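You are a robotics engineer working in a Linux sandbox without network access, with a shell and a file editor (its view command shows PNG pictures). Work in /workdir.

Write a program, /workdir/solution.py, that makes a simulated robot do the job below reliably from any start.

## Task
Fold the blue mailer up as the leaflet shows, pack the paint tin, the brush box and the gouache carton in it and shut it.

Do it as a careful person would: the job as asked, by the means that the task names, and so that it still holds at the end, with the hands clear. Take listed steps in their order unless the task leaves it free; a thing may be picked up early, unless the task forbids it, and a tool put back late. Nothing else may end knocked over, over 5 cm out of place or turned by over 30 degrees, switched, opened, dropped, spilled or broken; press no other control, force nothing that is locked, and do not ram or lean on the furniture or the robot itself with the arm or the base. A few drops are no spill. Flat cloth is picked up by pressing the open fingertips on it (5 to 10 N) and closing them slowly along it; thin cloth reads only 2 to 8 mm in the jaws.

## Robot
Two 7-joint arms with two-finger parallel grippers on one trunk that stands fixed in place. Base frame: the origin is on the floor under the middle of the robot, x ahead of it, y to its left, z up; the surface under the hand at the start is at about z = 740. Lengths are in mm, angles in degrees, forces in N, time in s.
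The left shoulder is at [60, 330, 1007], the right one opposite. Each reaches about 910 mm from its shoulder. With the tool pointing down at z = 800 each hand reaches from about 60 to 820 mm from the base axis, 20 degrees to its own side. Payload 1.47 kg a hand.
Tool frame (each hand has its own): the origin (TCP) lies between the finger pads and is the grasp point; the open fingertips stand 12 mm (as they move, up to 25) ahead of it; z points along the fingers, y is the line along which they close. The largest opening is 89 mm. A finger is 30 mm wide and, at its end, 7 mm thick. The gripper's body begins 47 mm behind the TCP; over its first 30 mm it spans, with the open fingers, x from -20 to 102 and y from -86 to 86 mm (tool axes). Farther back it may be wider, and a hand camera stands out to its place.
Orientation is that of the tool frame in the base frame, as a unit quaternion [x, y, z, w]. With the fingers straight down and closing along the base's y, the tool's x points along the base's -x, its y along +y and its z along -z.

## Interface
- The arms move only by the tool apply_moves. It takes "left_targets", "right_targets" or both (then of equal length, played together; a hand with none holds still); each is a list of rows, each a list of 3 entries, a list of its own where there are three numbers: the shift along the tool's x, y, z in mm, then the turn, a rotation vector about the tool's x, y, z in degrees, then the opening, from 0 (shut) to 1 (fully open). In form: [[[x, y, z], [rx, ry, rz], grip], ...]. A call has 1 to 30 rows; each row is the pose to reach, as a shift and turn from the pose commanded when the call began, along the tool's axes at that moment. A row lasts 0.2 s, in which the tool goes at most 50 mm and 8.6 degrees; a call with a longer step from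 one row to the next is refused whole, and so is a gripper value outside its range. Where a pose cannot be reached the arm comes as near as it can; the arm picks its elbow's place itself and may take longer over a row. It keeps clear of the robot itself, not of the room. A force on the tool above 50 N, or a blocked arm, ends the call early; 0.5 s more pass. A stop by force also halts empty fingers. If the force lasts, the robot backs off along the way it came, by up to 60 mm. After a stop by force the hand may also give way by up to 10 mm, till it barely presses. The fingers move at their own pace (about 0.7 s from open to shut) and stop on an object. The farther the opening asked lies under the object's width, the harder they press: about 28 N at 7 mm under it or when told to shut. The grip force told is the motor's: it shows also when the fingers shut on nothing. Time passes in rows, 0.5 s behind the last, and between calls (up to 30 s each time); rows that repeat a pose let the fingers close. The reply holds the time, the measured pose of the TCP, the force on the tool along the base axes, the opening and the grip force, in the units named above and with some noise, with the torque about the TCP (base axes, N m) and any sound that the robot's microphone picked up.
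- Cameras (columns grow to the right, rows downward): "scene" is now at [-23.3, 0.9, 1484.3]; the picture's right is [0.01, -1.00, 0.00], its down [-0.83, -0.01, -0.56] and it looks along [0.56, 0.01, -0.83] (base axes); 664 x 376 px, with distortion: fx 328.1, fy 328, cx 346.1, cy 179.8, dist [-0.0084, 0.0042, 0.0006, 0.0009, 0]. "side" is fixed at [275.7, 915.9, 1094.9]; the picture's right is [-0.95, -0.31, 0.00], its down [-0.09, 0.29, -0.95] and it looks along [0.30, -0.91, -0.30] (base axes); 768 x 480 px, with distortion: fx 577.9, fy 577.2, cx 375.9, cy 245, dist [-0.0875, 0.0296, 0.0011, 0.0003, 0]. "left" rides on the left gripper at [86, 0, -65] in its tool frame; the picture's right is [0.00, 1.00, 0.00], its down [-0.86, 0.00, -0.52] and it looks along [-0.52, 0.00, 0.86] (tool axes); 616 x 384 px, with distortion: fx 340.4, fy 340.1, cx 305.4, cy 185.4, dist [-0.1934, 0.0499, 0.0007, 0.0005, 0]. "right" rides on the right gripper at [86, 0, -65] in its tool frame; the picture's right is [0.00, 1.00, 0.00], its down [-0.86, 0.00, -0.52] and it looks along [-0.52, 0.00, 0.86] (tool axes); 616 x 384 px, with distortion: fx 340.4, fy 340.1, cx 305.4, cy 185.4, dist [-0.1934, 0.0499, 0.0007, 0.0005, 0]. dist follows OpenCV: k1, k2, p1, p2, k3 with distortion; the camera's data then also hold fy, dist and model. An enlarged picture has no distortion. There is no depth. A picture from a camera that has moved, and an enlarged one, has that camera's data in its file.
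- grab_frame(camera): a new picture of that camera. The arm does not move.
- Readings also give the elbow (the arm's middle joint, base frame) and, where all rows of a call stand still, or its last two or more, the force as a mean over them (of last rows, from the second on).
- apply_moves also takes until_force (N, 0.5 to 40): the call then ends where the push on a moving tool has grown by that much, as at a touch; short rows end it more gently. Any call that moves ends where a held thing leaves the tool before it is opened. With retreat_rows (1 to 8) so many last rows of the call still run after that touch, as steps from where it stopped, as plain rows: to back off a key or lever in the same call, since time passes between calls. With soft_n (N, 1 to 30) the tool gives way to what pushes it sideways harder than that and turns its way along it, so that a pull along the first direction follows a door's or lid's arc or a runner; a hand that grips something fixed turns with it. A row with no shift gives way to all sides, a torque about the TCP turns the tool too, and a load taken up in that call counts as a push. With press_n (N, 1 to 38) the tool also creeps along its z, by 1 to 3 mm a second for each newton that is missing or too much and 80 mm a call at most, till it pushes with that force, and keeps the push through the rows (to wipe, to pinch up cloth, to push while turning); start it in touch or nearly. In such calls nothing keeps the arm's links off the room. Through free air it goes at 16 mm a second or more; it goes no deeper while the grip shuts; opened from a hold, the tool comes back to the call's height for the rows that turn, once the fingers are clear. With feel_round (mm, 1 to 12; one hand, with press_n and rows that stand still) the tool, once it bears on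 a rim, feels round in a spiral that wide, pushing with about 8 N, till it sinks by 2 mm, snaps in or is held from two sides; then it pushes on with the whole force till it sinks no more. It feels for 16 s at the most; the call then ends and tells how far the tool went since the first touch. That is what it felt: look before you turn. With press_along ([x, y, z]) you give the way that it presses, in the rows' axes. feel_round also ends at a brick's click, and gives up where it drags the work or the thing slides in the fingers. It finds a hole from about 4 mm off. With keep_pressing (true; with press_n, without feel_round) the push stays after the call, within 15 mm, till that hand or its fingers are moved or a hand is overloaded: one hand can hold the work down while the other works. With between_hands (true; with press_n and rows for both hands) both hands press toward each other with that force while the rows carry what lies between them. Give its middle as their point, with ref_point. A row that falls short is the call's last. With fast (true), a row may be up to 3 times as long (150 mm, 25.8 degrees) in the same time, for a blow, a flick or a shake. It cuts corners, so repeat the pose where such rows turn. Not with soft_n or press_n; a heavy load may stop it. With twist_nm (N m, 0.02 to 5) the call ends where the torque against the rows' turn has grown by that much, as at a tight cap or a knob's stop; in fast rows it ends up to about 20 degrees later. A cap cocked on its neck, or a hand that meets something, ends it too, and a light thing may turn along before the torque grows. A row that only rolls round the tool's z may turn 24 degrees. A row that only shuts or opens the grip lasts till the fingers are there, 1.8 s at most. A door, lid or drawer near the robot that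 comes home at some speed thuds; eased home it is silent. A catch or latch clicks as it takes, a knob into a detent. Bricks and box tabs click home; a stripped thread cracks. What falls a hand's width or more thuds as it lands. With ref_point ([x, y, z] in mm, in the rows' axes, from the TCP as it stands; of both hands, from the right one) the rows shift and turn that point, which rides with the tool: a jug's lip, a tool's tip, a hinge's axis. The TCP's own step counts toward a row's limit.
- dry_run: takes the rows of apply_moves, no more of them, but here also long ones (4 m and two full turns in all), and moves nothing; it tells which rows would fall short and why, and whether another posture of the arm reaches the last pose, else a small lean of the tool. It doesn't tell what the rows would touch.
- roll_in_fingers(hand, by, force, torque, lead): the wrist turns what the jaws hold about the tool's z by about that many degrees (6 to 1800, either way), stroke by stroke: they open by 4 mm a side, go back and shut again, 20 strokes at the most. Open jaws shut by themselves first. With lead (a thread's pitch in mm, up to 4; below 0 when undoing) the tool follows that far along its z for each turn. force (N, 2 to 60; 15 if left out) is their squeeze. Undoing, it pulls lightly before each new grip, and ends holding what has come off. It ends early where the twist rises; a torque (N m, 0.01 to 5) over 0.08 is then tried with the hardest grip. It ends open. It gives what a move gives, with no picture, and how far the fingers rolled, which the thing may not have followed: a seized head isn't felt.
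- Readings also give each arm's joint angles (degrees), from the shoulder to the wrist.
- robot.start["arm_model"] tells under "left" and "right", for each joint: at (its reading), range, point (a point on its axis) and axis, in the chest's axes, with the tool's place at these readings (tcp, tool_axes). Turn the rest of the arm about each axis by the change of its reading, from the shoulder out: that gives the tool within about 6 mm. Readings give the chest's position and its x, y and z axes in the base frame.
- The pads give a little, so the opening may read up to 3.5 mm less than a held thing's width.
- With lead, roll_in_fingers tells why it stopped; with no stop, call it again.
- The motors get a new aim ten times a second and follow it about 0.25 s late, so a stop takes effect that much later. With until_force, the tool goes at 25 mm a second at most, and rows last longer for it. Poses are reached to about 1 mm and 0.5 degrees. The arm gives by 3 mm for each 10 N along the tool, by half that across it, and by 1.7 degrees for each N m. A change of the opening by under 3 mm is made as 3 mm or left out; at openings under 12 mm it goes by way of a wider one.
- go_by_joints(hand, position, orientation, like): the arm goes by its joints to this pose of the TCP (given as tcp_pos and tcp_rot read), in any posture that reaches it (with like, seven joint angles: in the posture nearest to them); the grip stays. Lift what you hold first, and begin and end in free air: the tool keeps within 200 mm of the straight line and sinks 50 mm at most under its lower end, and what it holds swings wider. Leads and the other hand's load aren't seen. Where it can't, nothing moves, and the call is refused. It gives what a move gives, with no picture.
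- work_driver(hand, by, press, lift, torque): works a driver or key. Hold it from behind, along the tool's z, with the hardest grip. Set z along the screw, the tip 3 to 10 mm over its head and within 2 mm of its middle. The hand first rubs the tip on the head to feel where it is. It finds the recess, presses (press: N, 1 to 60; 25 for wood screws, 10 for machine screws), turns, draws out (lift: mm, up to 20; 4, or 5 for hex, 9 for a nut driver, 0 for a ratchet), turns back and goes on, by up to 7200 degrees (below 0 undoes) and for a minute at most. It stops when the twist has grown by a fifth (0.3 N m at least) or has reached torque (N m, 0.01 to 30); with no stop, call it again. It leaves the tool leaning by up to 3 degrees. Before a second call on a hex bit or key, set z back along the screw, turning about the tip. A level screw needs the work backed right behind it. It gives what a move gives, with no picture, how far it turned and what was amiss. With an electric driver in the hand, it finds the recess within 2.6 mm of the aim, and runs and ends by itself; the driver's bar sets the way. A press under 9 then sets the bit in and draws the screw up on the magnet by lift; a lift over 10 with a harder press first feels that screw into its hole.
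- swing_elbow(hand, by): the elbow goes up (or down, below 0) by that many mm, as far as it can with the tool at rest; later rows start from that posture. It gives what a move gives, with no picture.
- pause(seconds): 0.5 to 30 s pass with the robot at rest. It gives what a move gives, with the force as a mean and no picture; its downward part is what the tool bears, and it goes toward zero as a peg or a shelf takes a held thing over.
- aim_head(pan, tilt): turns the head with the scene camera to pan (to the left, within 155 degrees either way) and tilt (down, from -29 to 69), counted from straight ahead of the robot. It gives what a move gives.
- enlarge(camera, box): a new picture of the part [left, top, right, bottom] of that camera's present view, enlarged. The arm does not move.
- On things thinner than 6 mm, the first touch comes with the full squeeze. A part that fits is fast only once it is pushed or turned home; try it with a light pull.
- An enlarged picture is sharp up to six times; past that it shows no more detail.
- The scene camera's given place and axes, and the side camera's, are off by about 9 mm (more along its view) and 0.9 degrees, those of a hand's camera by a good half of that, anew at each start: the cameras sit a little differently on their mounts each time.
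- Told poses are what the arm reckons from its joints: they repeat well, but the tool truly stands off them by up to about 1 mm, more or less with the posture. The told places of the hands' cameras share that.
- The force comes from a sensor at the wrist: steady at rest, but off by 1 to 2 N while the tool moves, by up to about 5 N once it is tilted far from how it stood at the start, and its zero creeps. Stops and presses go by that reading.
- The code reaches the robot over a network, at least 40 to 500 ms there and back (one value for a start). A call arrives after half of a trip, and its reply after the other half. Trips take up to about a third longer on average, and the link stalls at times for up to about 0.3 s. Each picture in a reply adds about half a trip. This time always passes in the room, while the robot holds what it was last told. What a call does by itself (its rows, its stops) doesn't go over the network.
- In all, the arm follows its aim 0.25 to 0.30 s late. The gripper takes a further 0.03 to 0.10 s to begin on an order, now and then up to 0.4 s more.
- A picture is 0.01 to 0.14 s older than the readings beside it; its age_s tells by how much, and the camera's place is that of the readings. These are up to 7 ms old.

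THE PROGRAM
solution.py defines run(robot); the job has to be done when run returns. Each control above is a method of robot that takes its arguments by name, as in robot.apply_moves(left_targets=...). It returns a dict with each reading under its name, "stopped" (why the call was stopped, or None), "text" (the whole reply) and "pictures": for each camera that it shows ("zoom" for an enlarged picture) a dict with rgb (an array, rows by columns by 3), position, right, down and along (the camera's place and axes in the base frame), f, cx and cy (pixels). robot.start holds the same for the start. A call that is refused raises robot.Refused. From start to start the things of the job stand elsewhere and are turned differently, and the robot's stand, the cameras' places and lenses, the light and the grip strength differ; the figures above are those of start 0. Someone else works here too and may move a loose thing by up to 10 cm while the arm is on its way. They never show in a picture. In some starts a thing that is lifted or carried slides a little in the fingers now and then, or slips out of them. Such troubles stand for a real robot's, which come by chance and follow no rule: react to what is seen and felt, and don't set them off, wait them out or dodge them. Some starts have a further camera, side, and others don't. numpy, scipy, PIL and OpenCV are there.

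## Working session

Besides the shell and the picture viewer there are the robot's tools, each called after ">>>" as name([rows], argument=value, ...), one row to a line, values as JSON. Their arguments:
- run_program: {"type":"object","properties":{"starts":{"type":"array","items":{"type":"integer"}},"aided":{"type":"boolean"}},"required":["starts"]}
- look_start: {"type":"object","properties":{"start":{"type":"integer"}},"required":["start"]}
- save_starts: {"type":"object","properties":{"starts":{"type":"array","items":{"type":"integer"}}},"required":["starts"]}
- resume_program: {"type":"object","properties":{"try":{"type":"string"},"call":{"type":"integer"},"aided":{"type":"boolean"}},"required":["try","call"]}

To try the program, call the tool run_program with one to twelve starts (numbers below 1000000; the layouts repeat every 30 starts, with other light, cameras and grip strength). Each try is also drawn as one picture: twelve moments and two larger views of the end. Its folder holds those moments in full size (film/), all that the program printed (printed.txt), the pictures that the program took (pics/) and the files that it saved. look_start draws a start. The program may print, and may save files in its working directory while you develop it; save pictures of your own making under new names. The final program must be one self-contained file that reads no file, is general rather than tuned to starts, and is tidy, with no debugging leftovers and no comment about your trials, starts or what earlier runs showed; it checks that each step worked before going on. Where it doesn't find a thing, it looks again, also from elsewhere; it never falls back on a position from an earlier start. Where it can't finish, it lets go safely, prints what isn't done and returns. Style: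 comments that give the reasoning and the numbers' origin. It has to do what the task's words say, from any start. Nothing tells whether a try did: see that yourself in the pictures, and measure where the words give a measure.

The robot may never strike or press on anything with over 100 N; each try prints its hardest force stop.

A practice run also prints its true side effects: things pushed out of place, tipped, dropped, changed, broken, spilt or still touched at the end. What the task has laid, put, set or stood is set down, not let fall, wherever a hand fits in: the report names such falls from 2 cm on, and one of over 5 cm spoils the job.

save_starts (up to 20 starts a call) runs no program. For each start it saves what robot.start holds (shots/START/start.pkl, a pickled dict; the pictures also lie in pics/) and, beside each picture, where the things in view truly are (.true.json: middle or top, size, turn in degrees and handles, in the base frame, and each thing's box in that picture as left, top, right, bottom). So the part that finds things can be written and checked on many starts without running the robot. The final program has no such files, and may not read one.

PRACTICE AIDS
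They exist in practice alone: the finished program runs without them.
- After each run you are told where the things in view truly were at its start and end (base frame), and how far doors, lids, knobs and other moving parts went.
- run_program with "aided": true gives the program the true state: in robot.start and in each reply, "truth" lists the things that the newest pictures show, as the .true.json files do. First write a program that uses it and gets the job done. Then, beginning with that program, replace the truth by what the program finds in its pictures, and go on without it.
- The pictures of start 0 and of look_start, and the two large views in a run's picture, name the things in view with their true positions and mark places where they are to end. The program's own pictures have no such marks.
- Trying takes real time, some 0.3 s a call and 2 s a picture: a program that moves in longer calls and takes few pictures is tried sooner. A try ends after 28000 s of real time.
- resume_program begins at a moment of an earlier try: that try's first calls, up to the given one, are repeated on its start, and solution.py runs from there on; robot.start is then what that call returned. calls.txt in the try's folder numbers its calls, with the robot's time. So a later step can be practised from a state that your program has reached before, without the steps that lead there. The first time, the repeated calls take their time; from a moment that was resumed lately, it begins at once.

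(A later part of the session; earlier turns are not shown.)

```bash
cd /workdir; cat src/1_rig.py
```

```text
"""Fold a die-cut mailer, pack three goods in it and shut it, with two arms.

The mailer weighs under a newton and its creases are far stiffer than its grip on the table, so
one hand always holds it while the other folds.  Folded card springs back: a crease keeps about
0.63 of (fold - 8 degrees) after some seconds, so every panel is folded well past its place.

A jointed model of the mailer is fitted to the pictures before and after each step.  The fit says
where to go and whether the step worked; a step that did not is tried again.

Lengths are in mm, angles in degrees, forces in N.
"""
import itertools
import math
import re
from collections import namedtuple
from contextlib import suppress
from functools import partial

import cv2
import numpy as np
from scipy.spatial.transform import Rotation
from scipy.stats import theilslopes


class Trouble(Exception):
    """A step did not go as meant; the hands let go and it may be tried again."""


class Refusal(Trouble):
    """The robot refused a call, and nothing has moved."""


# ---------------------------------------------------------------------------------- geometry

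TABLE = 740.0
UP = np.array([0.0, 0.0, 1.0])
DOWN = -UP
LEFT, RIGHT = -1, 1                  # a side is also the sign of the mailer's u on that side
HAND = {LEFT: "left", RIGHT: "right"}

FULL = 88.8                          # the largest opening, as it reads
TIP = 24.0                           # shut fingertips stand this far ahead of the TCP
PAD = 6.3                            # a fingertip's thickness
PAD_HALF = 15.0                      # and half its width
HAND_CAMERA = (86, 0, -65)           # its place in the tool's frame

# A pose of a hand: the TCP, the tool's axes as columns, the opening.  None leaves a part as it is.
Pose = namedtuple("Pose", "p R gap")
STAY = Pose(None, None, None)


def sin(angle):
    return math.sin(math.radians(angle))


def cos(angle):
    return math.cos(math.radians(angle))


def vec(*parts):
    return np.array(parts, float)


def unit(v):
    return np.asarray(v, float) / np.linalg.norm(v)


def turned(axis, angle):
    return Rotation.from_rotvec(unit(axis) * math.radians(angle)).as_matrix()


def turn_of(R):
    """The rotation vector of R, in degrees."""
    return np.degrees(Rotation.from_matrix(R).as_rotvec())


def first(items):
    return items[0]


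def wrap(angle, period=360):
    return (angle + period / 2) % period - period / 2


def tip_ahead(gap):
    """How far the fingertips stand ahead of the TCP: they swing on links 55 mm long."""
    return math.sqrt(55 ** 2 - (gap / 2 - 8.9) ** 2) - 30


def jaws(gap):
    return Pose(None, None, gap)


def wait(seconds):
    return [STAY] * round(seconds / 0.2)


def shifted(pose, by):
    return pose._replace(p=pose.p + by)


def drawn_back(pose, by):
    return shifted(pose, -by * pose.R[:, 2])


def steps_between(a, b, step, turn):
    """How many rows it takes from pose a to pose b."""
    swing = np.linalg.norm(turn_of(a.R.T @ b.R))
    return max(1, math.ceil(max(np.linalg.norm(b.p - a.p) / step, swing / turn) - 1e-6))


def between(a, b, count):
    """Poses on the straight way from a (left out) to b, all with b's opening."""
    swing = Rotation.from_matrix(a.R.T @ b.R).as_rotvec()
    return [Pose(a.p + (b.p - a.p) * t, a.R @ Rotation.from_rotvec(swing * t).as_matrix(), b.gap)
            for t in np.arange(1, count + 1) / count]


class Place:
    """A frame on the table.  For the mailer, u runs to its right, v to its back and w up."""

    def __init__(self, x, y, yaw):
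        self.x, self.y, self.yaw = float(x), float(y), float(yaw)
        self.origin = vec(x, y, TABLE)
        self.R = turned(UP, yaw)

    def world(self, points):
        return self.origin + np.asarray(points, float) @ self.R.T

    def local(self, points):
        return (np.asarray(points, float) - self.origin) @ self.R

    def pose(self, at, z, x, gap=None, spot=(0, 0, TIP)):
        """The hand with its z and x axes along these, and the given spot of the tool at a point."""
        z = unit(z)
        x = unit(x - z * (z @ x))
        R = self.R @ np.column_stack([x, np.cross(z, x), z])
        return Pose(self.world(at) - R @ spot, R, gap)

    def apart(self, other):
        """The distance and the turn to another place."""
        return vec(math.hypot(other.x - self.x, other.y - self.y), abs(wrap(other.yaw - self.yaw)))


BASE = Place(0, 0, 0)


# -------------------------------------------------------------------------------------- arms

Plan = namedtuple("Plan", "score postures")

WRIST_LEVER = 200.0      # weighs a radian of turn against mm of shift in the inverse kinematics


class Arm:
    """One arm's kinematics, to choose postures and to foresee where the links will be."""

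    def __init__(self, model, chest, chest_axes):
        axes = np.array(chest_axes, float)
        self.at = np.array(model["at"], float)
        self.low, self.high = np.array(model["range"], float).T
        self.points = chest + np.array(model["point"]) @ axes
        self.axes = np.array([unit(a) for a in model["axis"]]) @ axes
        self.tcp = chest + np.array(model["tcp"]) @ axes
        self.tool = (np.array(model["tool_axes"]) @ axes).T
        # A wall runs along the table's right end.  Till that is seen, the arm's y stays above
        # this bound, which is about where its own shoulder ends.
        self.bound = -445.0

    def forward(self, q):
        """The TCP, the tool's axes, and a point on and the direction of each joint's axis."""
        turns = Rotation.from_rotvec(self.axes * np.radians(q - self.at)[:, None]).as_matrix()
        R, t = np.eye(3), np.zeros(3)
        points, axes = np.empty((7, 3)), np.empty((7, 3))
        for i, turn in enumerate(turns):
            points[i], axes[i] = R @ self.points[i] + t, R @ self.axes[i]
            t = t + R @ (self.points[i] - turn @ self.points[i])
            R = R @ turn
        return R @ self.tcp + t, R @ self.tool, points, axes

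    def reach(self, pose, q, fresh=False):
        """The posture for a pose by least joint motion from q, as the robot does it in rows.

        A fresh search keeps q's swing of the elbow (joint 3) and stays within the joints' ranges.
        """
        for _ in range(50 if fresh else 15):
            p, R, points, axes = self.forward(q)
            error = np.r_[pose.p - p, WRIST_LEVER * np.radians(turn_of(pose.R @ R.T))]
            if np.linalg.norm(error) < 0.5:
                return q
            J = np.vstack([np.cross(axes, p - points).T, WRIST_LEVER * axes.T])
            if fresh:
                J[:, 2] = 0
            step = np.degrees(J.T @ np.linalg.solve(J @ J.T + 30 * np.eye(6), error))
            q = q + step * min(1, 25 / np.abs(step).max())
            if fresh:
                q = np.clip(np.r_[q[:6], wrap(q[6])], self.low, self.high)
        return None

    def follow(self, q, way):
        """The postures along a way that begins at posture q, or None if it is out of reach."""
        postures = [q]
        for a, b in zip(way, way[1:]):
            for pose in between(a, b, steps_between(a, b, 50, 15)):
                postures.append(self.reach(pose, postures[-1]))
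                if postures[-1] is None:
                    return None
        return np.array(postures)

    def rate(self, postures, other=None, gap=0):
        """The room left in the joints, in degrees (20 at best), less a price for odd postures and
        for coming near the wall or the other arm's balls."""
        room = min(np.minimum(postures - self.low, self.high - postures).min(),
                   postures[:, 3].min() - 25)              # a straight elbow has no reach left
        room = min(room, 8 + room / 3, 20)
        bodies = [self.balls(q, gap) for q in postures]
        apart = 99 if other is None else min(clearance(balls, other) for balls in bodies[::-2])
        swing = np.abs(postures[:, 2]).max()
        return (room - max(0, swing - 15) / 7 - max(0, 15 - apart) / 1.5 - 2 * max(0, 3 - apart)
                - max(0, 5 - min(map(self.wall_room, bodies))))

    def wall_room(self, balls):
        return (balls[:, 1] - balls[:, 3]).min() - self.bound

    def plan(self, way, other=None):
        """The best postures for a way; the score is below zero if there are no good ones."""
        toward = way[0].p - self.points[0]
        heading = math.degrees(math.atan2(toward[1], toward[0])) * self.axes[0][2]
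        best, gap = Plan(-99, None), max(pose.gap or 0 for pose in way)
        for swing in (0, 25, -25, 50, -50):
            found = []
            for roll in (0, 90, -90):
                q = self.reach(way[0], vec(heading, 10, swing, 100, roll, 70, 0), fresh=True)
                if q is None or any(np.abs(q - known).max() < 10 for known in found):
                    continue
                found.append(q)
                postures = self.follow(q, way)
                if postures is not None:
                    best = max(best, Plan(self.rate(postures, other, gap), postures), key=first)
            if best.score > 15 - abs(swing) / 10:
                break
        return best

    def balls(self, q, gap):
        """Balls (x, y, z, radius) that cover the arm and hand; the sizes are off its pictures."""
        p, R, at, axes = self.forward(q)
        bend = at[4] - axes[4] * 342.5 * np.sign(axes[4] @ (at[4] - at[3]))
        links = ((at[0], at[2], 62), (at[3] - 40 * axes[3], at[3] + 40 * axes[3], 62),
                 (at[3], bend, 58), (bend, at[4], 52),
                 (at[4] - 40 * axes[5], at[4] + 40 * axes[5], 52), (at[6] - 110 * R[:, 2], at[6], 46))
        balls = [(*point, radius) for a, b, radius in links
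                 for point in np.linspace(a, b, round(np.linalg.norm(b - a) / 40) + 1)]
        hand = [(0, 0, -120, 42), (-36, 0, -100, 28), (*HAND_CAMERA, 25), (55, 0, -85, 22)]
        for s in (-1, 1):
            hand += [(0, 18 * s, -80, 38), (0, (36 + 0.36 * gap) * s, -48, 22),
                     (0, (gap / 2 + 8) * s, -18, 20), (0, (gap / 2 + 2) * s, tip_ahead(gap) - 14, 17)]
        return np.array(balls + [(*(p + R @ ball[:3]), ball[3]) for ball in hand])


def clearance(balls, others):
    """The least gap between two sets of balls."""
    distance = np.linalg.norm(balls[:, None, :3] - others[None, :, :3], axis=2)
    return (distance - balls[:, None, 3] - others[None, :, 3]).min()


# Where the hands wait: high up, beside the work and out of the head camera's view of it.
PARK = {LEFT: BASE.pose((390, 500, 260), DOWN, vec(1, -1, 0)),
        RIGHT: BASE.pose((400, -320, 280), DOWN, vec(1, 1, 0))}


class Rig:
    """The robot's controls in terms of poses in the base frame."""

    def __init__(self, robot):
        self.robot = robot
        self.now = start = robot.start
        self.arms = {side: Arm(start["arm_model"][hand], np.array(start["chest position"]),
                               start["chest axes"]) for side, hand in HAND.items()}
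        self.told = {side: self.measured(side) for side in HAND}
        self.holds = {}                        # side: the opening under which the thing is lost
        self.clicks = 0
        self.things = list                     # gives a set of balls for each thing to keep off

    def call(self, control, **arguments):
        try:
            reply = getattr(self.robot, control)(**arguments)
        except self.robot.Refused as refusal:
            raise Refusal(f"{control} was refused: {refusal}") from None
        self.now = {**self.now, **reply}       # a reply with only a picture has no readings
        self.clicks += sum(line.count("click") for line in reply["text"].splitlines()
                           if line.startswith("heard"))
        return reply

    def read(self, side, name):
        return np.array(self.now[f"{HAND[side]}_{name}"], float)

    def wrench(self, side):
        return np.array([self.read(side, "force"), self.read(side, "moment")])

    def opening(self, side):
        return float(self.read(side, "opening"))

    def measured(self, side):
        R = Rotation.from_quat(self.read(side, "tcp_rot")).as_matrix()
        return Pose(self.read(side, "tcp_pos"), R, min(self.opening(side), FULL))

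    def spot(self, side, spot=(0, 0, TIP)):
        pose = self.measured(side)
        return pose.p + pose.R @ spot

    def balls(self, side):
        return self.arms[side].balls(self.read(side, "joint angles"), self.opening(side))

    def move(self, ways, step=40, turn=8, **options):
        """Play a way (a list of poses) for one hand or both; the n-th poses are reached together.

        step and turn are the mm and degrees per row.  Returns whether until_force ended it.
        """
        rows = {side: [self.told[side]] for side in ways}
        for i in range(max(map(len, ways.values()))):
            goals = {}
            for side, way in ways.items():
                goal = way[i] if i < len(way) else STAY
                goals[side] = Pose(*(old if new is None else new
                                     for old, new in zip(rows[side][-1], goal)))
            count = max(steps_between(rows[side][-1], goals[side], step, turn) for side in ways)
            for side in ways:
                rows[side] += between(rows[side][-1], goals[side], count)
        for begin in range(1, len(rows[side]), 30):
            stop = self.play({side: rows[side][begin:begin + 30] for side in ways}, options)
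            if "as much as was asked" in stop:
                return True
            if "left the tool" in stop:
                # A panel that springs off the fingers is reported like this too.  Nothing that
                # was held is lost (play has seen to that), so go on from the same row.
                row = begin + int(re.search(r"row (\d+)", stop).group(1)) - 1
                return self.move({side: rows[side][row:] or [STAY] for side in ways},
                                 step, turn, **options)
            if stop:
                raise Trouble(stop)
        return False

    def play(self, batch, options):
        """One call of apply_moves; returns why it stopped, or an empty text."""
        targets = {}
        for side, poses in batch.items():
            p, R, _ = self.told[side]
            targets[HAND[side] + "_targets"] = [
                [(R.T @ (pose.p - p)).tolist(), turn_of(R.T @ pose.R).tolist(), pose.gap / FULL]
                for pose in poses]
        reply = self.call("apply_moves", **targets, **options)
        stop = reply["stopped"] or ""
        short = "hand out of reach" in reply["text"]
        for side, poses in batch.items():
            self.told[side] = poses[-1]
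            if stop or short:
                self.told[side] = self.measured(side)._replace(gap=poses[-1].gap)
        if short:
            raise Trouble("a pose was out of reach")
        for side, least in list(self.holds.items()):
            if self.opening(side) < least:
                del self.holds[side]
                raise Trouble(f"the {HAND[side]} hand lost what it held")
        return stop

    def go(self, side, *way, **options):
        return self.move({side: way}, **options)

    def grip(self, side, what, width, gap=0):
        """Close on a thing of that width; a row of its own lasts till the fingers press."""
        self.go(side, jaws(gap))
        least = width - min(1.6 + width / 10, 3.5)                 # the pads give a little
        if not least < self.opening(side) < width + 3:
            raise Trouble(f"the {HAND[side]} hand did not get {what} "
                          f"(it reads {self.opening(side):.1f} mm)")
        self.holds[side] = least

    def release(self, side, gap):
        self.holds.pop(side, None)
        self.go(side, jaws(gap))

    def touch(self, side, pose, force=2):
        """Feel toward a pose that lies beyond a surface."""
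        if not self.go(side, pose, step=1.5, until_force=force):
            raise Trouble(f"the {HAND[side]} hand felt nothing where it should")

    def exert(self, forces):
        """Shift hands that point down and touch something, till their sensors read these forces.

        An arm gives by 0.3 mm a newton along the fingers, and by about 1 mm across them.  When
        stretched it gives more, and 35 mm off its aim it counts as blocked: so it gets 27 at most.
        """
        for _ in range(6):
            ways = {}
            for side, force in forces.items():
                missing, told = force - self.read(side, "force"), self.told[side]
                at = self.measured(side).p
                lead = told.p - at - np.clip(missing * (0.6, 0.6, 0.3), -6, 6)
                aim = at + lead * min(1, 27 / np.linalg.norm(lead))
                if np.linalg.norm(missing) > 3 and np.linalg.norm(aim - told.p) > 0.7:
                    ways[side] = [told._replace(p=aim), STAY, STAY]
            if not ways:
                return
            self.move(ways, step=3)

    def pause(self, seconds):
        self.call("pause", seconds=seconds)

    def plan(self, side, way, other=None):
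        return self.arms[side].plan(way, self.balls(-side) if other is None else other)

    def fly(self, side, *way, other=None):
        """Go by joints to the first pose of a way, in the posture that suits all of the way."""
        plan = self.plan(side, way, other)
        if plan.score < -15:
            raise Trouble(f"the {HAND[side]} arm cannot reach there")
        for route in self.routes(side, plan.postures[0], way[0]):
            for leg, (q, pose) in enumerate(route):
                try:
                    self.call("go_by_joints", hand=HAND[side], position=pose.p.tolist(),
                              orientation=Rotation.from_matrix(pose.R).as_quat().tolist(), like=q.tolist())
                except Refusal:
                    if leg:                      # the other routes do not begin here
                        raise
                    break
                self.told[side] = pose._replace(gap=self.told[side].gap)
                if self.now["stopped"]:
                    self.told[side] = self.measured(side)._replace(gap=self.told[side].gap)
                    raise Trouble(self.now["stopped"])
            else:
                return
        raise Trouble(f"the {HAND[side]} arm found no way")

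    def routes(self, side, goal, pose):
        """The clearest ways by joints to a posture, the short ones first.

        Joints move in step, so the hand swings wide; where that would brush something, the way
        leads over a higher pose above its start or end, or over the parking place, or the joints
        that roll and those that bend take turns.
        """
        arm, gap = self.arms[side], self.opening(side)
        here = self.read(side, "joint angles")
        obstacles = [balls for balls in self.things() + [self.balls(-side)] if len(balls)]

        def room(q):
            balls = arm.balls(q, gap)
            over_table = (balls[:, 2] - balls[:, 3]).min() - TABLE - 25      # goods are 25 high
            return [over_table, 20 + 3 * arm.wall_room(balls)] + [clearance(balls, thing) for thing in obstacles]

        def above(q, low):
            high = shifted(low, UP * max(TABLE + 300 - low.p[2], 0))
            postures = arm.follow(q, [low, high])
            if postures is None or arm.rate(postures) < -10 or high.p[2] < low.p[2] + 30:
                return []
            return [(postures[-1], high)]

        def halfway(moved):
            q = np.where(moved, goal, here)
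            return [(q, Pose(*arm.forward(q)[:2], None))]

        rise, fall = above(here, self.measured(side)), above(goal, pose)
        rolls = np.arange(7) % 2 == 0
        park = [(arm.plan([PARK[side]]).postures[0], PARK[side])]
        wanted = np.minimum(np.minimum(room(here), room(goal)), 20) - 3
        rated = []
        for via in ([], rise, fall, rise + fall, halfway(rolls), halfway(~rolls), park, rise + park + fall):
            route = via + [(goal, pose)]
            corners = [here] + [q for q, _ in route]
            spare = min((room(q) - wanted).min() for a, b in zip(corners, corners[1:])
                        for q in np.linspace(a, b, int(np.abs(b - a).max() / 6) + 3))
            rated.append((min(spare, 0), route))
        rated.sort(key=first, reverse=True)
        return [route for spare, route in rated if spare > rated[0][0] - 8]

    def parked(self, side):
        return np.linalg.norm(self.told[side].p - PARK[side].p) < 5

    def park(self, side):
        if not self.parked(side):
            self.fly(side, PARK[side])
```

```bash
cd /workdir; cat src/4_job.py
```

```text
# --------------------------------------------------------------------- keeping track of the work

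PLACE_SPREAD = dict(x=15, y=15, yaw=6)

# Where the mailer is to lie for a piece of work: the place that suits the arms best, the side of
# the hand that holds it, the points (u, v) that the work comes low over, and a function that
# gives the work's ways at a place, each with the side of its hand.
Station = namedtuple("Station", "wish holder low ways")


class Hold(namedtuple("Hold", "side place facing", defaults=[LEFT])):
    """A hand on the front wall, near its own end of it; facing is its camera's side."""

    def pose(self, angle=90, r=46, gap=None, lift=0):
        """With the wall folded by that angle, and the fingertips r from its crease."""
        out = vec(0, -cos(angle), sin(angle))
        return self.place.pose(vec(68 * self.side, -HALF_V, MID + lift) + r * out, -out,
                               vec(self.facing, 0, 0), gap)

    def approach(self, angle):
        near = self.pose(angle, 95, 60)
        return [shifted(near, 40 * UP), near, self.pose(angle, 43, 60)]


class Job:
    """What is known of the mailer and the room, and which hand holds the mailer."""

    def __init__(self, robot):
        self.rig = Rig(robot)
        self.eyes = Eyes(self.rig)
        self.box = self.room = self.held = None
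        self.locked = set()              # the sides whose walls are locked
        self.places = {}                 # the place chosen for each station
        self.dropped = False             # whether the good in hand slipped out of the fingers
        self.failures = 0                # of the present step

    @property
    def front_at_rest(self):
        """The head camera sees the front wall edge on, so its angle is better known than seen."""
        return 90 if self.locked else 58

    @property
    def fast(self):
        """The creases that the locked side walls hold square."""
        return {name: 90 for side in self.locked for name in Mailer.CREASES
                if name == "front" or name.startswith(HAND[side]) and "wing" not in name}

    def spread(self, box):
        """What may change between two looks: the place, and folded creases, which creep."""
        return {**PLACE_SPREAD, **{name: 4 for name in Mailer.CREASES if box[name] and name not in self.fast}}

    def expect(self, folds):
        self.box = self.box.but(folds)

    def match(self, box, folds, states):
        """Fit the mailer to a new picture.  It is in one of these states (sets of folds); the
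        folds given, each with its spread, are in doubt and are sought widely.

        Returns the fit's merit and the fit.
        """
        view = self.eyes.close_up(np.vstack([box.but(state).outline() for state in states]))
        view.ignore(self.room.lookup(self.room.blue, view.on_table()))
        guess = max((scan(box.but(state), view, folds) for state in states), key=partial(cover, view=view))
        # A far search can latch on to a panel's cut edge, and a near one can fall short.
        fits = [fit(guess, [view], {**self.spread(guess), **folds}, reaches) for reaches in (NEAR, FAR)]
        return max(((cover(found.body, view) * (1 + found.support / 5), found) for found in fits), key=first)

    def look(self, folds=None, states=({},)):
        """Bring the model up to date, and return it."""
        folds, box = folds or {}, self.box.but(self.fast)
        best = self.match(box, folds, states)
        if best[1].support < 0.7:        # it has been moved, or a panel has been bent
            wide, moved = self.eyes.grab("scene"), box
            for reach, turn in ((200, 60), (40, 10)):
                moved, _ = search(moved, wide, moved["x"] + vec(-reach, reach), moved["y"] + vec(-reach, reach),
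                                  moved["yaw"] + np.linspace(-turn, turn, 13))
            best = max(best, self.match(moved, folds, states), key=first)
        if best[1].support < 0.7:
            loose = {name: 12 for name in Mailer.CREASES if name not in self.fast}
            best = max(best, self.match(box.at(best[1].body.place), {**loose, **folds}, states), key=first)
        if best[1].support < 0.62:
            raise Trouble("the mailer does not look as it should")
        self.box = best[1].body
        return self.box

    def lookouts(self):
        """Wide views of the table, for as long as more are asked for: the head's, and the right
        hand's from above.  After two failures the head's comes last, since it may have misled."""
        order = [None, (470, -250), (470, 100), (650, -100)]
        for target in order if self.failures < 2 else order[1:] + order[:1]:
            if target:
                self.rig.fly(RIGHT, viewpoint(vec(*target, TABLE), -135, 0, 400))
                self.rig.pause(0.5)
            view = self.eyes.grab("right" if target else "scene")
            self.rig.park(RIGHT)
            yield view

    def true_up(self, side, looks, spread, reaches):
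        """Use the mailer, a large target of known size, to find how the head's camera and one
        hand's sit on their mounts.  Returns a wide view with that arm out of its parking place.

        A camera's offset shows when its hand turns, and its skew when the hand shifts or leans.
        """
        rig, eyes = self.rig, self.eyes
        views = [eyes.close_up(self.box.outline())]
        for azimuth, lean, aside in looks:
            for distance in (380, 330, 280):
                pose = viewpoint(self.box.place.world((0, 40, 0)) + (0, aside, 0), azimuth, lean, distance)
                if rig.plan(side, [pose]).score > 0:
                    rig.fly(side, pose)
                    rig.pause(0.5)
                    views.append(eyes.grab(HAND[side]))
                    break
        wide = eyes.grab("scene")
        rig.park(side)
        mounts = {view.camera: eyes.mounts[view.camera] for view in views}
        found = fit(self.box, views, spread, reaches, mounts)
        if found.support < 0.75 or max(found.doubt["x"], found.doubt["y"]) > 2:
            raise Trouble("the cameras disagree about the mailer")
        eyes.mounts.update(mounts)
        self.box = found.body
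        return wide

    def confirm(self, place, slack=5):
        """A last look before a contact, since someone may have moved the mailer meanwhile.

        The arms hide much of it by then, so it is enough that half of the rest is where it was.
        """
        _, found = self.match(self.box, {}, ({},))
        if found.support < 0.55 or (found.body.place.apart(place) > (slack, slack / 2)).any():
            raise Trouble("the mailer has been moved")
        self.box = found.body

    def room_at(self, place, shape):
        """How far points (u, v, w) of the mailer keep from other things and from the robot's
        stand, and its base from the table's edge."""
        points = place.world(shape)
        base = place.world([(u, v, 0) for u in (-HALF_U, HALF_U) for v in (-HALF_V, HALF_V)])
        return min(self.room.lookup(self.room.free, points).min(), points[:, 0].min() - 175,
                   self.room.lookup(self.room.inside, base).min() + 15)

    def shape(self):
        return self.box.place.local(self.box.outline())

    def choose_place(self, station):
        """The place nearest to the wished one with room round it and in the arms' joints."""
        wish, holder, low, ways = station
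        shape, arms = np.vstack([self.shape(), at_height(low, 0)]), self.rig.arms
        places = [Place(wish.x + dx, wish.y + dy, wish.yaw + turn) for dx in range(-120, 121, 15)
                  for dy in range(-90, 121, 30) for turn in (-14, -7, 0, 7, 14)]
        costs = [place.apart(wish) @ vec(1, 5) + 15 * max(0, 25 - self.room_at(place, shape)) for place in places]
        best = (np.inf, wish)
        for i in np.argsort(costs)[:25]:
            if costs[i] < best[0]:
                hold = Hold(holder, places[i])
                holding = arms[holder].plan(hold.approach(68) + [hold.pose()])
                if holding.postures is None:
                    continue
                balls = arms[holder].balls(holding.postures[-1], 0)
                scores = [holding.score] + [arms[side].plan(way, None if side == holder else balls).score
                                            for side, way in ways(places[i])]
                best = min(best, (costs[i] + 15 * max(0, 8 - min(scores)), places[i]), key=first)
        return best[1]

    def path(self, goal):
        """Places on the way to a goal, bent aside so that the mailer brushes nothing."""
        here, shape = self.box.place, self.shape()
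        start = vec(here.x, here.y, here.yaw)
        change = vec(goal.x - here.x, goal.y - here.y, wrap(goal.yaw - here.yaw))

        def places(bend):
            return [Place(*(start + change * t + 4 * t * (1 - t) * vec(*bend)))
                    for t in np.linspace(0, 1, 13)]

        def cost(bend):
            tight = [max(0, 20 - self.room_at(place, shape)) for place in places(bend)]
            return np.linalg.norm(bend) + 10 * sum(tight)

        return places(min(itertools.product((0, -30, -60, -90), (0, -40, 40, 80), (0, -15, 15)), key=cost))

    def carrying(self, hold):
        """The way of a hand that slides the mailer to its place, with the front a little raised."""
        angle = min(self.front_at_rest + 20, 90)
        return [hold._replace(place=place).pose(angle, 49) for place in self.path(hold.place)] + [hold.pose()]

    def taking(self, hold):
        """The way of a hand to the front wall, and on with it."""
        here = hold._replace(place=self.box.place)
        return here.approach(min(self.front_at_rest + 13, 90)) + self.carrying(hold)

    def hold(self, station, folds=None, states=({},)):
        """Have the mailer at a station, held by its upright front wall.  The folds and states are
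        those that an earlier try may have left it in."""
        if station.wish not in self.places:
            self.places[station.wish] = self.choose_place(station)
        rig, hold = self.rig, Hold(station.holder, self.places[station.wish])
        if self.held and self.held.side != hold.side:
            # The mailer changes hands where the new one is to hold it, if the old one gets there.
            side, bring = self.held.side, self.held._replace(place=hold.place)
            postures = rig.arms[side].follow(rig.read(side, "joint angles"), self.carrying(bring))
            if postures is not None and rig.arms[side].rate(postures) > 0:
                self.carry(bring)
            self.leave_wall()
        if self.held:
            if self.held != hold:
                self.carry(hold)
            return
        self.look(folds, states)
        if rig.plan(hold.side, self.taking(hold)).score < 0:       # then the other hand brings it
            self.take_wall(max((Hold(-hold.side, hold.place, facing) for facing in HAND),
                               key=lambda other: rig.plan(other.side, self.taking(other)).score))
            self.leave_wall()
            self.look()
        self.take_wall(hold)

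    def settle(self, station, folds=None, states=({},)):
        """Look at the mailer, and bring it back to its station if it has been moved off it."""
        shift, turn = self.look(folds, states).place.apart(self.places[station.wish])
        if shift > 20 or turn > 4:
            self.hold(station)
            self.leave_wall()
            self.look(folds)
        return self.box

    def take_wall(self, hold):
        rig, side, place = self.rig, hold.side, self.box.place
        way = self.taking(hold)
        rig.park(-side)
        rig.fly(side, *way)
        rig.go(side, way[1])
        self.confirm(place)
        rig.go(side, way[2], STAY, step=20)
        rig.grip(side, "the front wall", CARD)
        self.carry(hold)

    def carry(self, hold):
        self.rig.park(-hold.side)
        way = self.carrying(hold)
        self.held = None
        self.rig.go(hold.side, *way, step=25, turn=6)
        self.held = hold
        self.box = self.box.at(hold.place).but({"front": 90})
        self.confirm(hold.place, 12)             # it may have shifted a little in the fingers

    def leave_wall(self):
        """Ease the wall back to where it rests, so that it does not flick the mailer, and let go."""
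        hold, self.held = self.held, None
        above, near, on = hold.approach(min(self.front_at_rest + 13, 90))
        self.rig.go(hold.side, on._replace(gap=None), turn=6)
        self.rig.release(hold.side, 60)
        self.rig.go(hold.side, near, above)
        self.expect({"front": self.front_at_rest})
        self.rig.park(hold.side)

    def let_go(self):
        """After trouble: open the hands, draw them back along their fingers, and park them."""
        rig = self.rig

        def withdraw(side):
            if self.held and self.held.side == side and side in rig.holds:
                self.leave_wall()
            elif rig.spot(side)[2] < TABLE + 220 and not rig.parked(side):
                empty = rig.opening(side) < 1.2
                rig.release(side, 0 if empty else min(rig.opening(side) + 25, FULL))
                rig.go(side, drawn_back(rig.told[side], 70), step=20)

        def rise(side):
            if rig.spot(side)[2] < TABLE + 220 and not rig.parked(side):
                rig.go(side, shifted(rig.told[side], 40 * UP), step=20)

        holder = self.held.side if self.held else LEFT
        for side, action in (*itertools.product((-holder, holder), (withdraw, rise)),
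                             (-holder, rig.park), (holder, rig.park)):
            try:
                action(side)
            except Trouble as trouble:
                print(f"While letting go: {trouble}")
        self.held = None
```

```bash
cd /workdir; cat src/6_pack.py
```

```text
# ----------------------------------------------------------------------------------- packing

BOARD = 9.0              # the thickness of the board that the goods lie on
BITE = 8.5               # how far the fingertips reach down a good's sides: they thicken above that

# Side by side the goods would leave no room for fingers, so they are stacked in the middle.
TIN = Good("the paint tin", "red", 125, 52, 16, rounding=1.4)
BRUSH_BOX = Good("the brush box", "green", 160, 36, 16)
CARTON = Good("the gouache carton", "white", 90, 26, 17)
GOODS = (TIN, BRUSH_BOX, CARTON)


def opening_way(place, slope=80):
    """The left hand's shut fingers, from before the upright lid to where it lies flat behind."""
    slopes = np.linspace(max(slope + 20, 100), -5, 12)
    return [place.pose(on_lid(s, slope) + (-50, -PAD_HALF, 0), DOWN, vec(0, 1, 0), 0)
            for s, slope in [(210, slopes[0])] + [(150, slope) for slope in slopes]]


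def packing_ways(place):
    """The ways at the packing place that come nearest to the arms' limits."""
    yield LEFT, opening_way(place)[::4]
    yield RIGHT, [on_flap_corner(place, RIGHT, 35, fold) for fold in (0, 60, 120)]
    for side in HAND:
        yield side, [drawn_back(on_wing_middle(place, side, 35, 0), 90), on_wing_middle(place, side, 28, 90)]
        yield side, [astride(place, side, slope, u, 6) for slope, u in ((35, 190), (35, 61), (125, 61), (101, 220))]
        yield side, spreading_way(place, side, 99)


PACK_STATION = Station(Place(440, 140, -93), RIGHT, [(-90, 235), (0, 240), (90, 235)], packing_ways)


def open_lid(job):
    """Bend the lid back until it stays at about 40 degrees, clear of the hand that packs."""
    rig = job.rig
    job.hold(PACK_STATION)
    box = job.look({"lid": 15})
    if box.slope > 48:
        poses = opening_way(box.place, box.slope)
        rig.go(LEFT, jaws(0))
        rig.fly(LEFT, *poses[::4])
        rig.go(LEFT, *poses, step=25)
        rig.pause(3)
        rig.go(LEFT, *poses[:3:-2], shifted(poses[3], 50 * UP))
        rig.park(LEFT)
        job.expect({"lid": -52})
    job.leave_wall()
    if job.look({"lid": 12, "flap": 12, "left wing": 10, "right wing": 10}).slope > 52:
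        raise Trouble("the lid does not stay open")


def true_up_again(job):
    """The rest of the work is done here, and the right hand's camera is to guide the packing."""
    job.settle(PACK_STATION)
    job.true_up(RIGHT, ((170, 10, 30), (-95, 10, -30), (-10, -10, 0)), job.spread(job.box), FAR)


def bed(good):
    """The height at which a good is to lie in the tray."""
    return CARD + sum(other.height for other in GOODS[:[other.name for other in GOODS].index(good.name)])


def refind(guesses, views, reach, spread, turns=range(-15, 16, 3)):
    """Fit a good that lies within this reach and these turns of one of the guesses; its sides may
    be in the light or in the shade."""
    fits = []
    for good, sides in itertools.product(guesses, (True, False)):
        good = good.but(dict(sides=sides))
        moved, _ = search(good, views[-1], good["x"] + vec(-reach, reach), good["y"] + vec(-reach, reach),
                          good["yaw"] + np.array(turns))
        fits += [fit(guess, views, spread, (6, 4, 3, 2.5)) for guess in (moved, good)]
    # Of fits that are about as good, the level one is the likeliest.
    good = max(fits, key=lambda found: found.support - math.hypot(found.body["pitch"], found.body["roll"]) / 600).body
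    if fit(good, views[-1:], spread, (2.5,)).support < 0.55:       # the newest picture has to show it
        raise Trouble(f"{good.name} is not where it seemed to be")
    return good


def rolled(good):
    """What has fallen may have one long edge up on another good."""
    return [good.but({"roll": roll}) for roll in (0, -28, 28)]


def sight(job, good, wide):
    """Search a wide view for a good, and fit it there or in an enlarged picture."""
    room, place = job.room, job.box.place
    good = good.but(dict(x=500.0, y=-100.0, z=TABLE + BOARD + good.height / 2, sides=good["sides"] or job.dropped))
    good, _ = search(good, wide, (220, 850), (-500, 500), range(0, 180, 12),
                     lambda points: room.lookup(room.low, points))
    line = good.middle - wide.position

    def lying(w, pitch=0):
        """On the same line of sight, with its foot at this height."""
        z = TABLE + w + (good.height * cos(pitch) + good.length * abs(sin(pitch))) / 2
        x, y, z = wide.position + line * (z - wide.position[2]) / line[2]
        return good.but(dict(x=x, y=y, z=z, pitch=pitch))

    # If that line leads into the tray, it lies there and not on the board.
    inside = (np.abs(place.local(lying(bed(good)).middle)[:2]) < (HALF_U, HALF_V)).all()
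    flat = lying(bed(good) if inside else BOARD)
    view = job.eyes.close_up(np.vstack(flat.faces()), 70) if wide.camera == "scene" else wide
    view.hide(job.box.faces(["front", "right outer wall"] if inside and wide.camera == "right" else ["front"]))
    if not job.dropped:
        return refind([flat], [view], 30, PLACE_SPREAD)
    guesses = rolled(flat)
    if (np.abs(place.local(flat.middle)[:2]) < (HALF_U + 100, HALF_V + 100)).all():       # it may lean on a wall
        guesses += [lying(0, pitch) for pitch in (-60, -40, -20, 20, 40, 60)]
    return refind(guesses, [view], 40, dict(PLACE_SPREAD, pitch=8, roll=8), range(0, 180, 6))


def find(job, good):
    for wide in job.lookouts():
        with suppress(Trouble):
            return sight(job, good, wide)
    raise Trouble(f"{good.name} is not to be seen")


def is_packed(job, good):
    """Whether it lies in the tray, clear of where the wings (u = 90) and the flap come down."""
    corners = job.box.place.local(np.vstack(good.faces()))
    return np.abs(corners[:, 0]).max() < 84.5 and np.abs(corners[:, 1]).max() < 45


class Grasp(namedtuple("Grasp", "facing slant")):
    """Jaws across the middle of a good: the end that the hand's camera faces, and by how much the
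    hand is pitched less than the good."""

    def on(self, good, depth=BITE, gap=None):
        """With the fingertips so deep below the good's top."""
        axes = good.but({"pitch": good["pitch"] - self.slant}).axes
        at = good.middle + good.axes[:, 2] * (good.height / 2 - BITE)
        pose = BASE.pose(BASE.local(at), -axes[:, 2], self.facing * axes[:, 0], gap, (0, 0, tip_ahead(good.width)))
        return drawn_back(pose, BITE - depth)

    def over_tray(self, good, place, turn, w):
        """Holding the good level and lengthwise, with its underside at w."""
        return self.on(good.but(dict(x=place.x, y=place.y, z=TABLE + w + good.height / 2,
                                     yaw=place.yaw + turn, pitch=0, roll=0)))


def close_in(job, good, grasp):
    """Bring the open jaws just over a good, guided by the hand's camera, which is the truer one.

    Its two pictures give the height as well, and the last shows that the good is still there.
    """
    views, spread = [], dict(x=8, y=8, yaw=4, z=6)
    if job.dropped:
        spread = dict(PLACE_SPREAD, z=15, pitch=10, roll=10)
    for height, reach in ((75, 30), (14, 8)):
        job.rig.go(RIGHT, grasp.on(good, -height, good.width + 24), STAY, step=25)
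        views.append(job.eyes.grab("right"))
        good = refind(rolled(good) if job.dropped else [good], views, reach, spread)
    job.rig.go(RIGHT, grasp.on(good, -8, good.width + 12), STAY, STAY, step=15)
    return good


def slide_clear(rig, good, grasp, unloaded):
    """The hand has come down on a neighbour or a wall, and the torque tells on which side.

    Under 6 N, shut fingertips hold a good's top better than the board holds its foot.
    """
    rig.go(RIGHT, drawn_back(rig.told[RIGHT], -3), STAY, STAY, step=2)
    force, moment = rig.wrench(RIGHT) - unloaded
    away = 16 * unit(np.cross(moment, force) * (1, 1, 0))
    rig.go(RIGHT, grasp.on(good, -15), jaws(0), step=15)
    rig.touch(RIGHT, grasp.on(good, 12))
    pressed = drawn_back(rig.told[RIGHT], -3.5)
    slid = shifted(pressed, away)
    rig.go(RIGHT, pressed, STAY, slid, STAY, drawn_back(slid, 12), step=3)
    return good.but(dict(x=good["x"] + away[0], y=good["y"] + away[1]))


def pick_up(job, good):
    """Grip a good.  Returns the function that gives the hand's pose over the tray."""
    rig, place = job.rig, job.box.place

    def way(grasp, turn):
        return ([grasp.on(good, depth) for depth in (-75, BITE, -90)]
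                + [grasp.over_tray(good, place, turn, w) for w in (100, 0)])

    def merit(option):
        # Little turning is best, and the camera has to stay above the tray's rim.
        poses = way(*option)
        lowest = min((pose.p + pose.R @ HAND_CAMERA)[2] for pose in poses) - TABLE
        return (rig.plan(RIGHT, poses).score - np.linalg.norm(turn_of(poses[0].R.T @ poses[-1].R)) / 20
                - abs(option[0].slant) / 5 - max(0, RIM + 22 - lowest))

    # The arm cannot follow every lean; then it takes over a part of it when it sets the good down.
    slants = {0, np.clip(good["pitch"] / 2, -22, 22)}
    grasp, turn = max(itertools.product(itertools.starmap(Grasp, itertools.product((1, -1), slants)), (0, 180)),
                      key=merit)
    rig.go(RIGHT, jaws(good.width + 24))
    rig.fly(RIGHT, *way(grasp, turn))
    for _ in range(3):
        good = close_in(job, good, grasp)
        unloaded, goal = rig.wrench(RIGHT), grasp.on(good)
        rig.go(RIGHT, goal, step=5, until_force=5)
        if (goal.p - rig.measured(RIGHT).p) @ goal.R[:, 2] < 3:
            rig.grip(RIGHT, good.name, good.width, good.width - 5)
            return partial(grasp.over_tray, good, place, turn)
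        good = slide_clear(rig, good, grasp, unloaded)
    raise Trouble(f"the fingers find no room beside {good.name}")


def pack(job, good):
    """Set a good in the middle of the tray, on the ones before it."""
    rig = job.rig
    job.settle(PACK_STATION)
    found, place = find(job, good), job.box.place
    if is_packed(job, found) and not job.dropped:        # what fell in is taken up again and set down
        return
    above = pick_up(job, found)
    job.dropped = False
    taken, high = rig.told[RIGHT]._replace(gap=None), above(RIM + 12)
    way = [shifted(taken, UP * (high.p[2] - taken.p[2]))]
    # It comes in from the side, clear of the wings; if it slips there, it falls in line with the rest.
    aside = place.local(taken.p)[0]
    if abs(aside) > HALF_U:
        way.append(shifted(high, place.R[:, 0] * math.copysign(max(abs(aside) - 100, 230), aside)))
    try:
        rig.go(RIGHT, *way, high, STAY, step=30)
        job.confirm(place)
        rig.go(RIGHT, above(bed(good) - 5), step=4, until_force=4)
        if rig.measured(RIGHT).p[2] > above(bed(good) + 15).p[2]:
            raise Trouble(f"{good.name} caught on something")
    except Trouble:
        job.dropped = RIGHT not in rig.holds
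        if not job.dropped:                      # back to where it came from
            rig.go(RIGHT, rig.told[RIGHT]._replace(p=vec(*rig.told[RIGHT].p[:2], high.p[2])), *way[::-1],
                   shifted(taken, 15 * UP), step=25)
            rig.go(RIGHT, shifted(taken, 5 * DOWN), step=4, until_force=4)
            rig.release(RIGHT, good.width + 8)
        raise
    rig.release(RIGHT, good.width + 4)
    rig.go(RIGHT, above(bed(good) + 15), step=8)
    rig.go(RIGHT, above(130))
    rig.park(RIGHT)
    job.look()
    if not is_packed(job, find(job, good)):
        raise Trouble(f"{good.name} does not lie as it should")


# ---------------------------------------------------------------------------------- shutting

def on_flap_corner(place, side, slope, fold, gap=None):
    along = lid_axes(slope + fold)[0]
    return place.pose(on_lid(LID, slope) + 30 * along + (62 * side, 0, 0),
                      vec(-side * cos(24), 0, 0) - along * sin(24), -along, gap)


def on_wing_middle(place, side, slope, fold, gap=None):
    return on_wing(place, side, on_lid(71, slope), slope, fold, 25, 18, 1, gap)


def astride(place, side, slope, u, height, spare=4):
    """One finger sweeps a wing, this high over the lid; the other lies behind the lid as an anvil."""
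    along, inward = lid_axes(slope)
    gap = height + CARD + spare
    return place.pose(on_lid(71, slope) + (gap / 2 - MID - spare) * inward + (side * u, 0, 0),
                      vec(-side, 0, 0), -along, gap, (0, 0, tip_ahead(gap)))


def fold_flap(job):
    """Pinch a corner of the tuck flap and fold it to 120 degrees; it stays at about 70."""
    rig = job.rig
    box = job.settle(PACK_STATION, {"lid": 8, "flap": 12}, ({"flap": 0}, {"flap": 60}))
    if box["flap"] > 58:
        return
    place, slope = box.place, box.slope
    side = max((RIGHT, LEFT), key=lambda side: min(8, rig.plan(
        side, [on_flap_corner(place, side, slope, fold) for fold in (0, 60, 120)]).score))
    pinch = partial(on_flap_corner, place, side, slope)
    start = pinch(box["flap"], 45)
    turning = [pinch(fold) for fold in np.linspace(box["flap"], 120, 13)]
    rig.fly(side, drawn_back(start, 100), *turning[::3])
    rig.go(side, drawn_back(start, 55), step=25)
    job.confirm(place)
    rig.go(side, start, STAY, step=25)
    rig.grip(side, "the tuck flap", CARD)
    rig.go(side, *turning, *wait(6), turn=5)
    rig.go(side, *(pinch(fold) for fold in range(110, 69, -10)), turn=5)
    rig.release(side, 35)
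    rig.go(side, drawn_back(rig.told[side], 100))
    rig.park(side)
    job.expect({"flap": 69})
    if job.look({"lid": 8, "flap": 15})["flap"] < 58:
        raise Trouble(f"the tuck flap stands at {job.box['flap']:.0f} degrees only")


def spreading_way(place, side, slope):
    """Clear of a wing, round it as it stands at 113 degrees, and with it at 87."""
    pose = on_wing(place, side, on_lid(62, slope), slope, 78, 40, 48, -1, 45)
    behind, pulled = (shifted(pose, place.R @ (side * (9.2 + 59 * cos(fold)), 0, 0)) for fold in (113, 87))
    return [drawn_back(behind, 80), behind, pulled]


def spread_wings(job):
    """Bend both wings back to square: there is only 10 mm between the brush box and the walls.

    The hands pull against each other, each with its inner finger behind a wing's edge.
    """
    rig = job.rig
    ways = {side: spreading_way(job.box.place, side, job.box.slope) for side in HAND}
    for side in HAND:
        rig.fly(side, *ways[side])
    rig.move({side: [way[1], STAY] for side, way in ways.items()}, step=20)
    rig.move({side: [way[2], *wait(0.6), way[1]] for side, way in ways.items()}, step=6)
    rig.move({side: [way[0]] for side, way in ways.items()}, step=20)
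    job.expect({"left wing": 88, "right wing": 88})


def crease_wings(job):
    """Fold both wings flat on the lid, so that they stay a little past square, and raise the lid.

    One hand or the other always has hold of the lid, for the tray would slide away from a push.
    """
    rig, box = job.rig, job.box
    place, slope = box.place, box.slope
    low = 28 if slope < 55 else slope            # leaves the hands most room over the tray

    def pinch(side, fold, slope=slope, gap=None):
        return on_wing_middle(place, side, slope, fold, gap)

    def sweeping(side, slope=slope):
        # The anvil must not slide under load, or it curls up: so the hand first goes all the way
        # in, on the wing's arc, and only then shuts.
        at = partial(astride, place, side, slope)
        return ([at(135, 38)] + [at(WING_U + 46 * cos(fold), 46 * sin(fold) - 1) for fold in range(70, 131, 15)]
                + [at(61, height, 0) for height in (30, 24, 18, 12)])

    def flat(side, slope):
        return astride(place, side, slope, 61, 6, 0)._replace(gap=0)

    starts = {side: pinch(side, box[f"{HAND[side]} wing"], gap=45) for side in HAND}
    turning = {side: [pinch(side, fold, low) for fold in np.linspace(box[f"{HAND[side]} wing"], 90, 10)[1:]]
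               for side in HAND}
    for side in HAND:
        rig.fly(side, drawn_back(starts[side], 90), starts[side], *turning[side][2::3])
    rig.move({side: [drawn_back(starts[side], 55)] for side in HAND}, step=25)
    job.confirm(place)
    rig.move({side: [starts[side], STAY] for side in HAND}, step=25)
    rig.move({side: [jaws(0)] for side in HAND})
    for side in HAND:
        rig.grip(side, "the lid's wing", CARD)
    # A first fold leaves the wings at 50 degrees, which the open jaws can span.
    job.expect({"left wing": 50, "right wing": 50})
    rig.move({side: turning[side] + wait(2) for side in HAND}, turn=5)
    rig.move({side: [pinch(side, fold, low) for fold in (80, 70, 60)] + [pinch(side, 50)] for side in HAND}, turn=5)
    for side in (RIGHT, LEFT):
        rig.release(side, 30)
        rig.go(side, drawn_back(rig.told[side], 70))
        rig.fly(side, astride(place, side, slope, 190, 38), *(flat(side, s) for s in (slope, 80, 125)))
        rig.go(side, sweeping(side)[0], step=20)
        rig.go(side, *sweeping(side), STAY, flat(side, slope), step=7)
        job.expect({f"{HAND[side]} wing": 103})
        rig.grip(side, "the wing flat on the lid", 2 * CARD)
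    # Taken on to 125 degrees, the lid stays about upright.
    job.expect({"lid": 9})
    rig.move({side: [flat(side, s) for s in np.linspace(slope, 125, 12)] + wait(4) for side in HAND}, turn=5)
    rig.move({side: [flat(side, s) for s in np.linspace(125, 101, 4)] for side in HAND}, turn=5)
    for side in (LEFT, RIGHT):
        rig.holds.pop(side)
        rig.go(side, *sweeping(side, 101)[::-1], step=8)
        rig.go(side, astride(place, side, 101, 220, 38))


def wings_of(box):
    return box["left wing"], box["right wing"]


def fold_wings(job):
    """Leave the lid upright and its wings square, so that they pass between goods and walls."""
    box = job.settle(PACK_STATION, {"lid": 8, "left wing": 20, "right wing": 20})
    if box.slope < 75 or min(wings_of(box)) < 78:
        crease_wings(job)
    if max(wings_of(job.box)) > 95:
        spread_wings(job)
    for side in HAND:
        job.rig.park(side)
    if min(wings_of(job.look({"lid": 8, "flap": 8, "left wing": 12, "right wing": 12}))) < 78:
        raise Trouble("a wing would not clear its side wall")


def shut_lid(job):
    """Bring the lid down with one finger on it and one on the flap, which steers the flap inside."""
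    rig = job.rig
    box = job.settle(PACK_STATION, {"lid": 8, "flap": 8}, [{"lid": lid} for lid in (9, 35, 60, 85)])
    place, gap = box.place, 58

    def steadying(u, w):
        return place.pose((-u, -15, w), vec(sin(20), 0, -cos(20)), vec(-1, 0, 0), 0, (-PAD_HALF, 0, TIP))

    def on_flap(slope, fold, r):
        along, inward = lid_axes(slope + fold)
        return place.pose(on_lid(LID, slope) + r * along - MID * inward + (15, gap / 2, 0), DOWN, vec(1, 0, 0),
                          gap, (0, 0, tip_ahead(gap)))

    def on_top(slope, s, deeper=0):
        return place.pose(on_lid(s, slope) - MID * lid_axes(slope)[1] + (15, -gap / 2, -deeper), DOWN,
                          vec(1, 0, 0), gap, (0, 0, tip_ahead(gap)))

    rig.go(LEFT, jaws(0))
    rig.fly(LEFT, steadying(220, 150), steadying(97, 70))
    rig.go(LEFT, steadying(130, 100))
    job.confirm(place)
    rig.go(LEFT, steadying(97, 84), STAY)
    unloaded = rig.read(LEFT, "force")
    rig.touch(LEFT, steadying(97, 55))
    rig.exert({LEFT: unloaded + 13 * UP})
    # The lid's slope, the flap's fold, and where the finger bears on it: the flap's tip passes
    # the rim 10 mm inside the front wall.  What an earlier try has done already is left out.
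    tuck = [on_flap(*corner) for corner in ((108, 77, 44), (120, 86, 42), (135, 98, 38), (142, 106, 35),
                                            (150, 111, 30), (158, 108, 23)) if corner[0] > box.slope]
    home = [on_top(*corner) for corner in ((163, 62), (170, 78), (178, 85), (180, 85, 3), (180, 85, 6))
            if corner[0] >= min(box.slope, 180)]
    start = on_flap(box.slope, box["flap"], 45) if box.slope < 150 else on_top(box.slope, 62, -8)
    tuck = tuck if box.slope < 150 else [start]
    rig.go(RIGHT, jaws(gap))
    rig.fly(RIGHT, shifted(start, place.R @ (150, 0, 70)), start, *tuck[::2], home[-1])
    rig.go(RIGHT, shifted(start, 60 * UP), start, STAY)
    rig.go(RIGHT, *tuck, step=6)
    rig.go(RIGHT, *home, STAY, step=4)
    rig.pause(8)
    rig.go(RIGHT, on_top(180, 85, -70), step=10)
    rig.go(LEFT, steadying(110, 110), steadying(160, 170))
    job.expect({"lid": 90, "flap": 90, "left wing": 92, "right wing": 92})
    for side in HAND:
        rig.park(side)
    if job.look({"lid": 10}).slope < 174:
        raise Trouble(f"the lid stands {180 - job.box.slope:.0f} degrees open")


# ----------------------------------------------------------------------------------- the job

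TRIES = 6

STEPS = (
    ("finding the mailer", survey),
    ("folding up the front wall", fold_front),
    ("folding up the back wall", fold_back),
    *((f"folding in the {HAND[side]} ears", partial(fold_ears, side=side)) for side in (LEFT, RIGHT)),
    *((f"locking the {HAND[side]} side wall", partial(lock_side, side=side)) for side in (RIGHT, LEFT)),
    ("opening the lid wide", open_lid),
    ("measuring the tray", true_up_again),
    *((f"packing {good.name}", partial(pack, good=good)) for good in GOODS),
    ("folding the tuck flap", fold_flap),
    ("folding the lid's wings", fold_wings),
    ("shutting the lid", shut_lid))


def run(robot):
    job = Job(robot)
    for number, (name, step) in enumerate(STEPS):
        for failures in range(TRIES):
            job.failures = failures
            try:
                step(job)
                break
            except (Trouble, ValueError, IndexError, cv2.error) as trouble:      # or a fit broke down
                print(f"Trouble in {name}: {trouble}.")
                job.let_go()
        else:
            print("Not done: " + ", ".join(name for name, _ in STEPS[number:]) + ".")
            return
    print("The mailer is folded, packed and shut.")
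```

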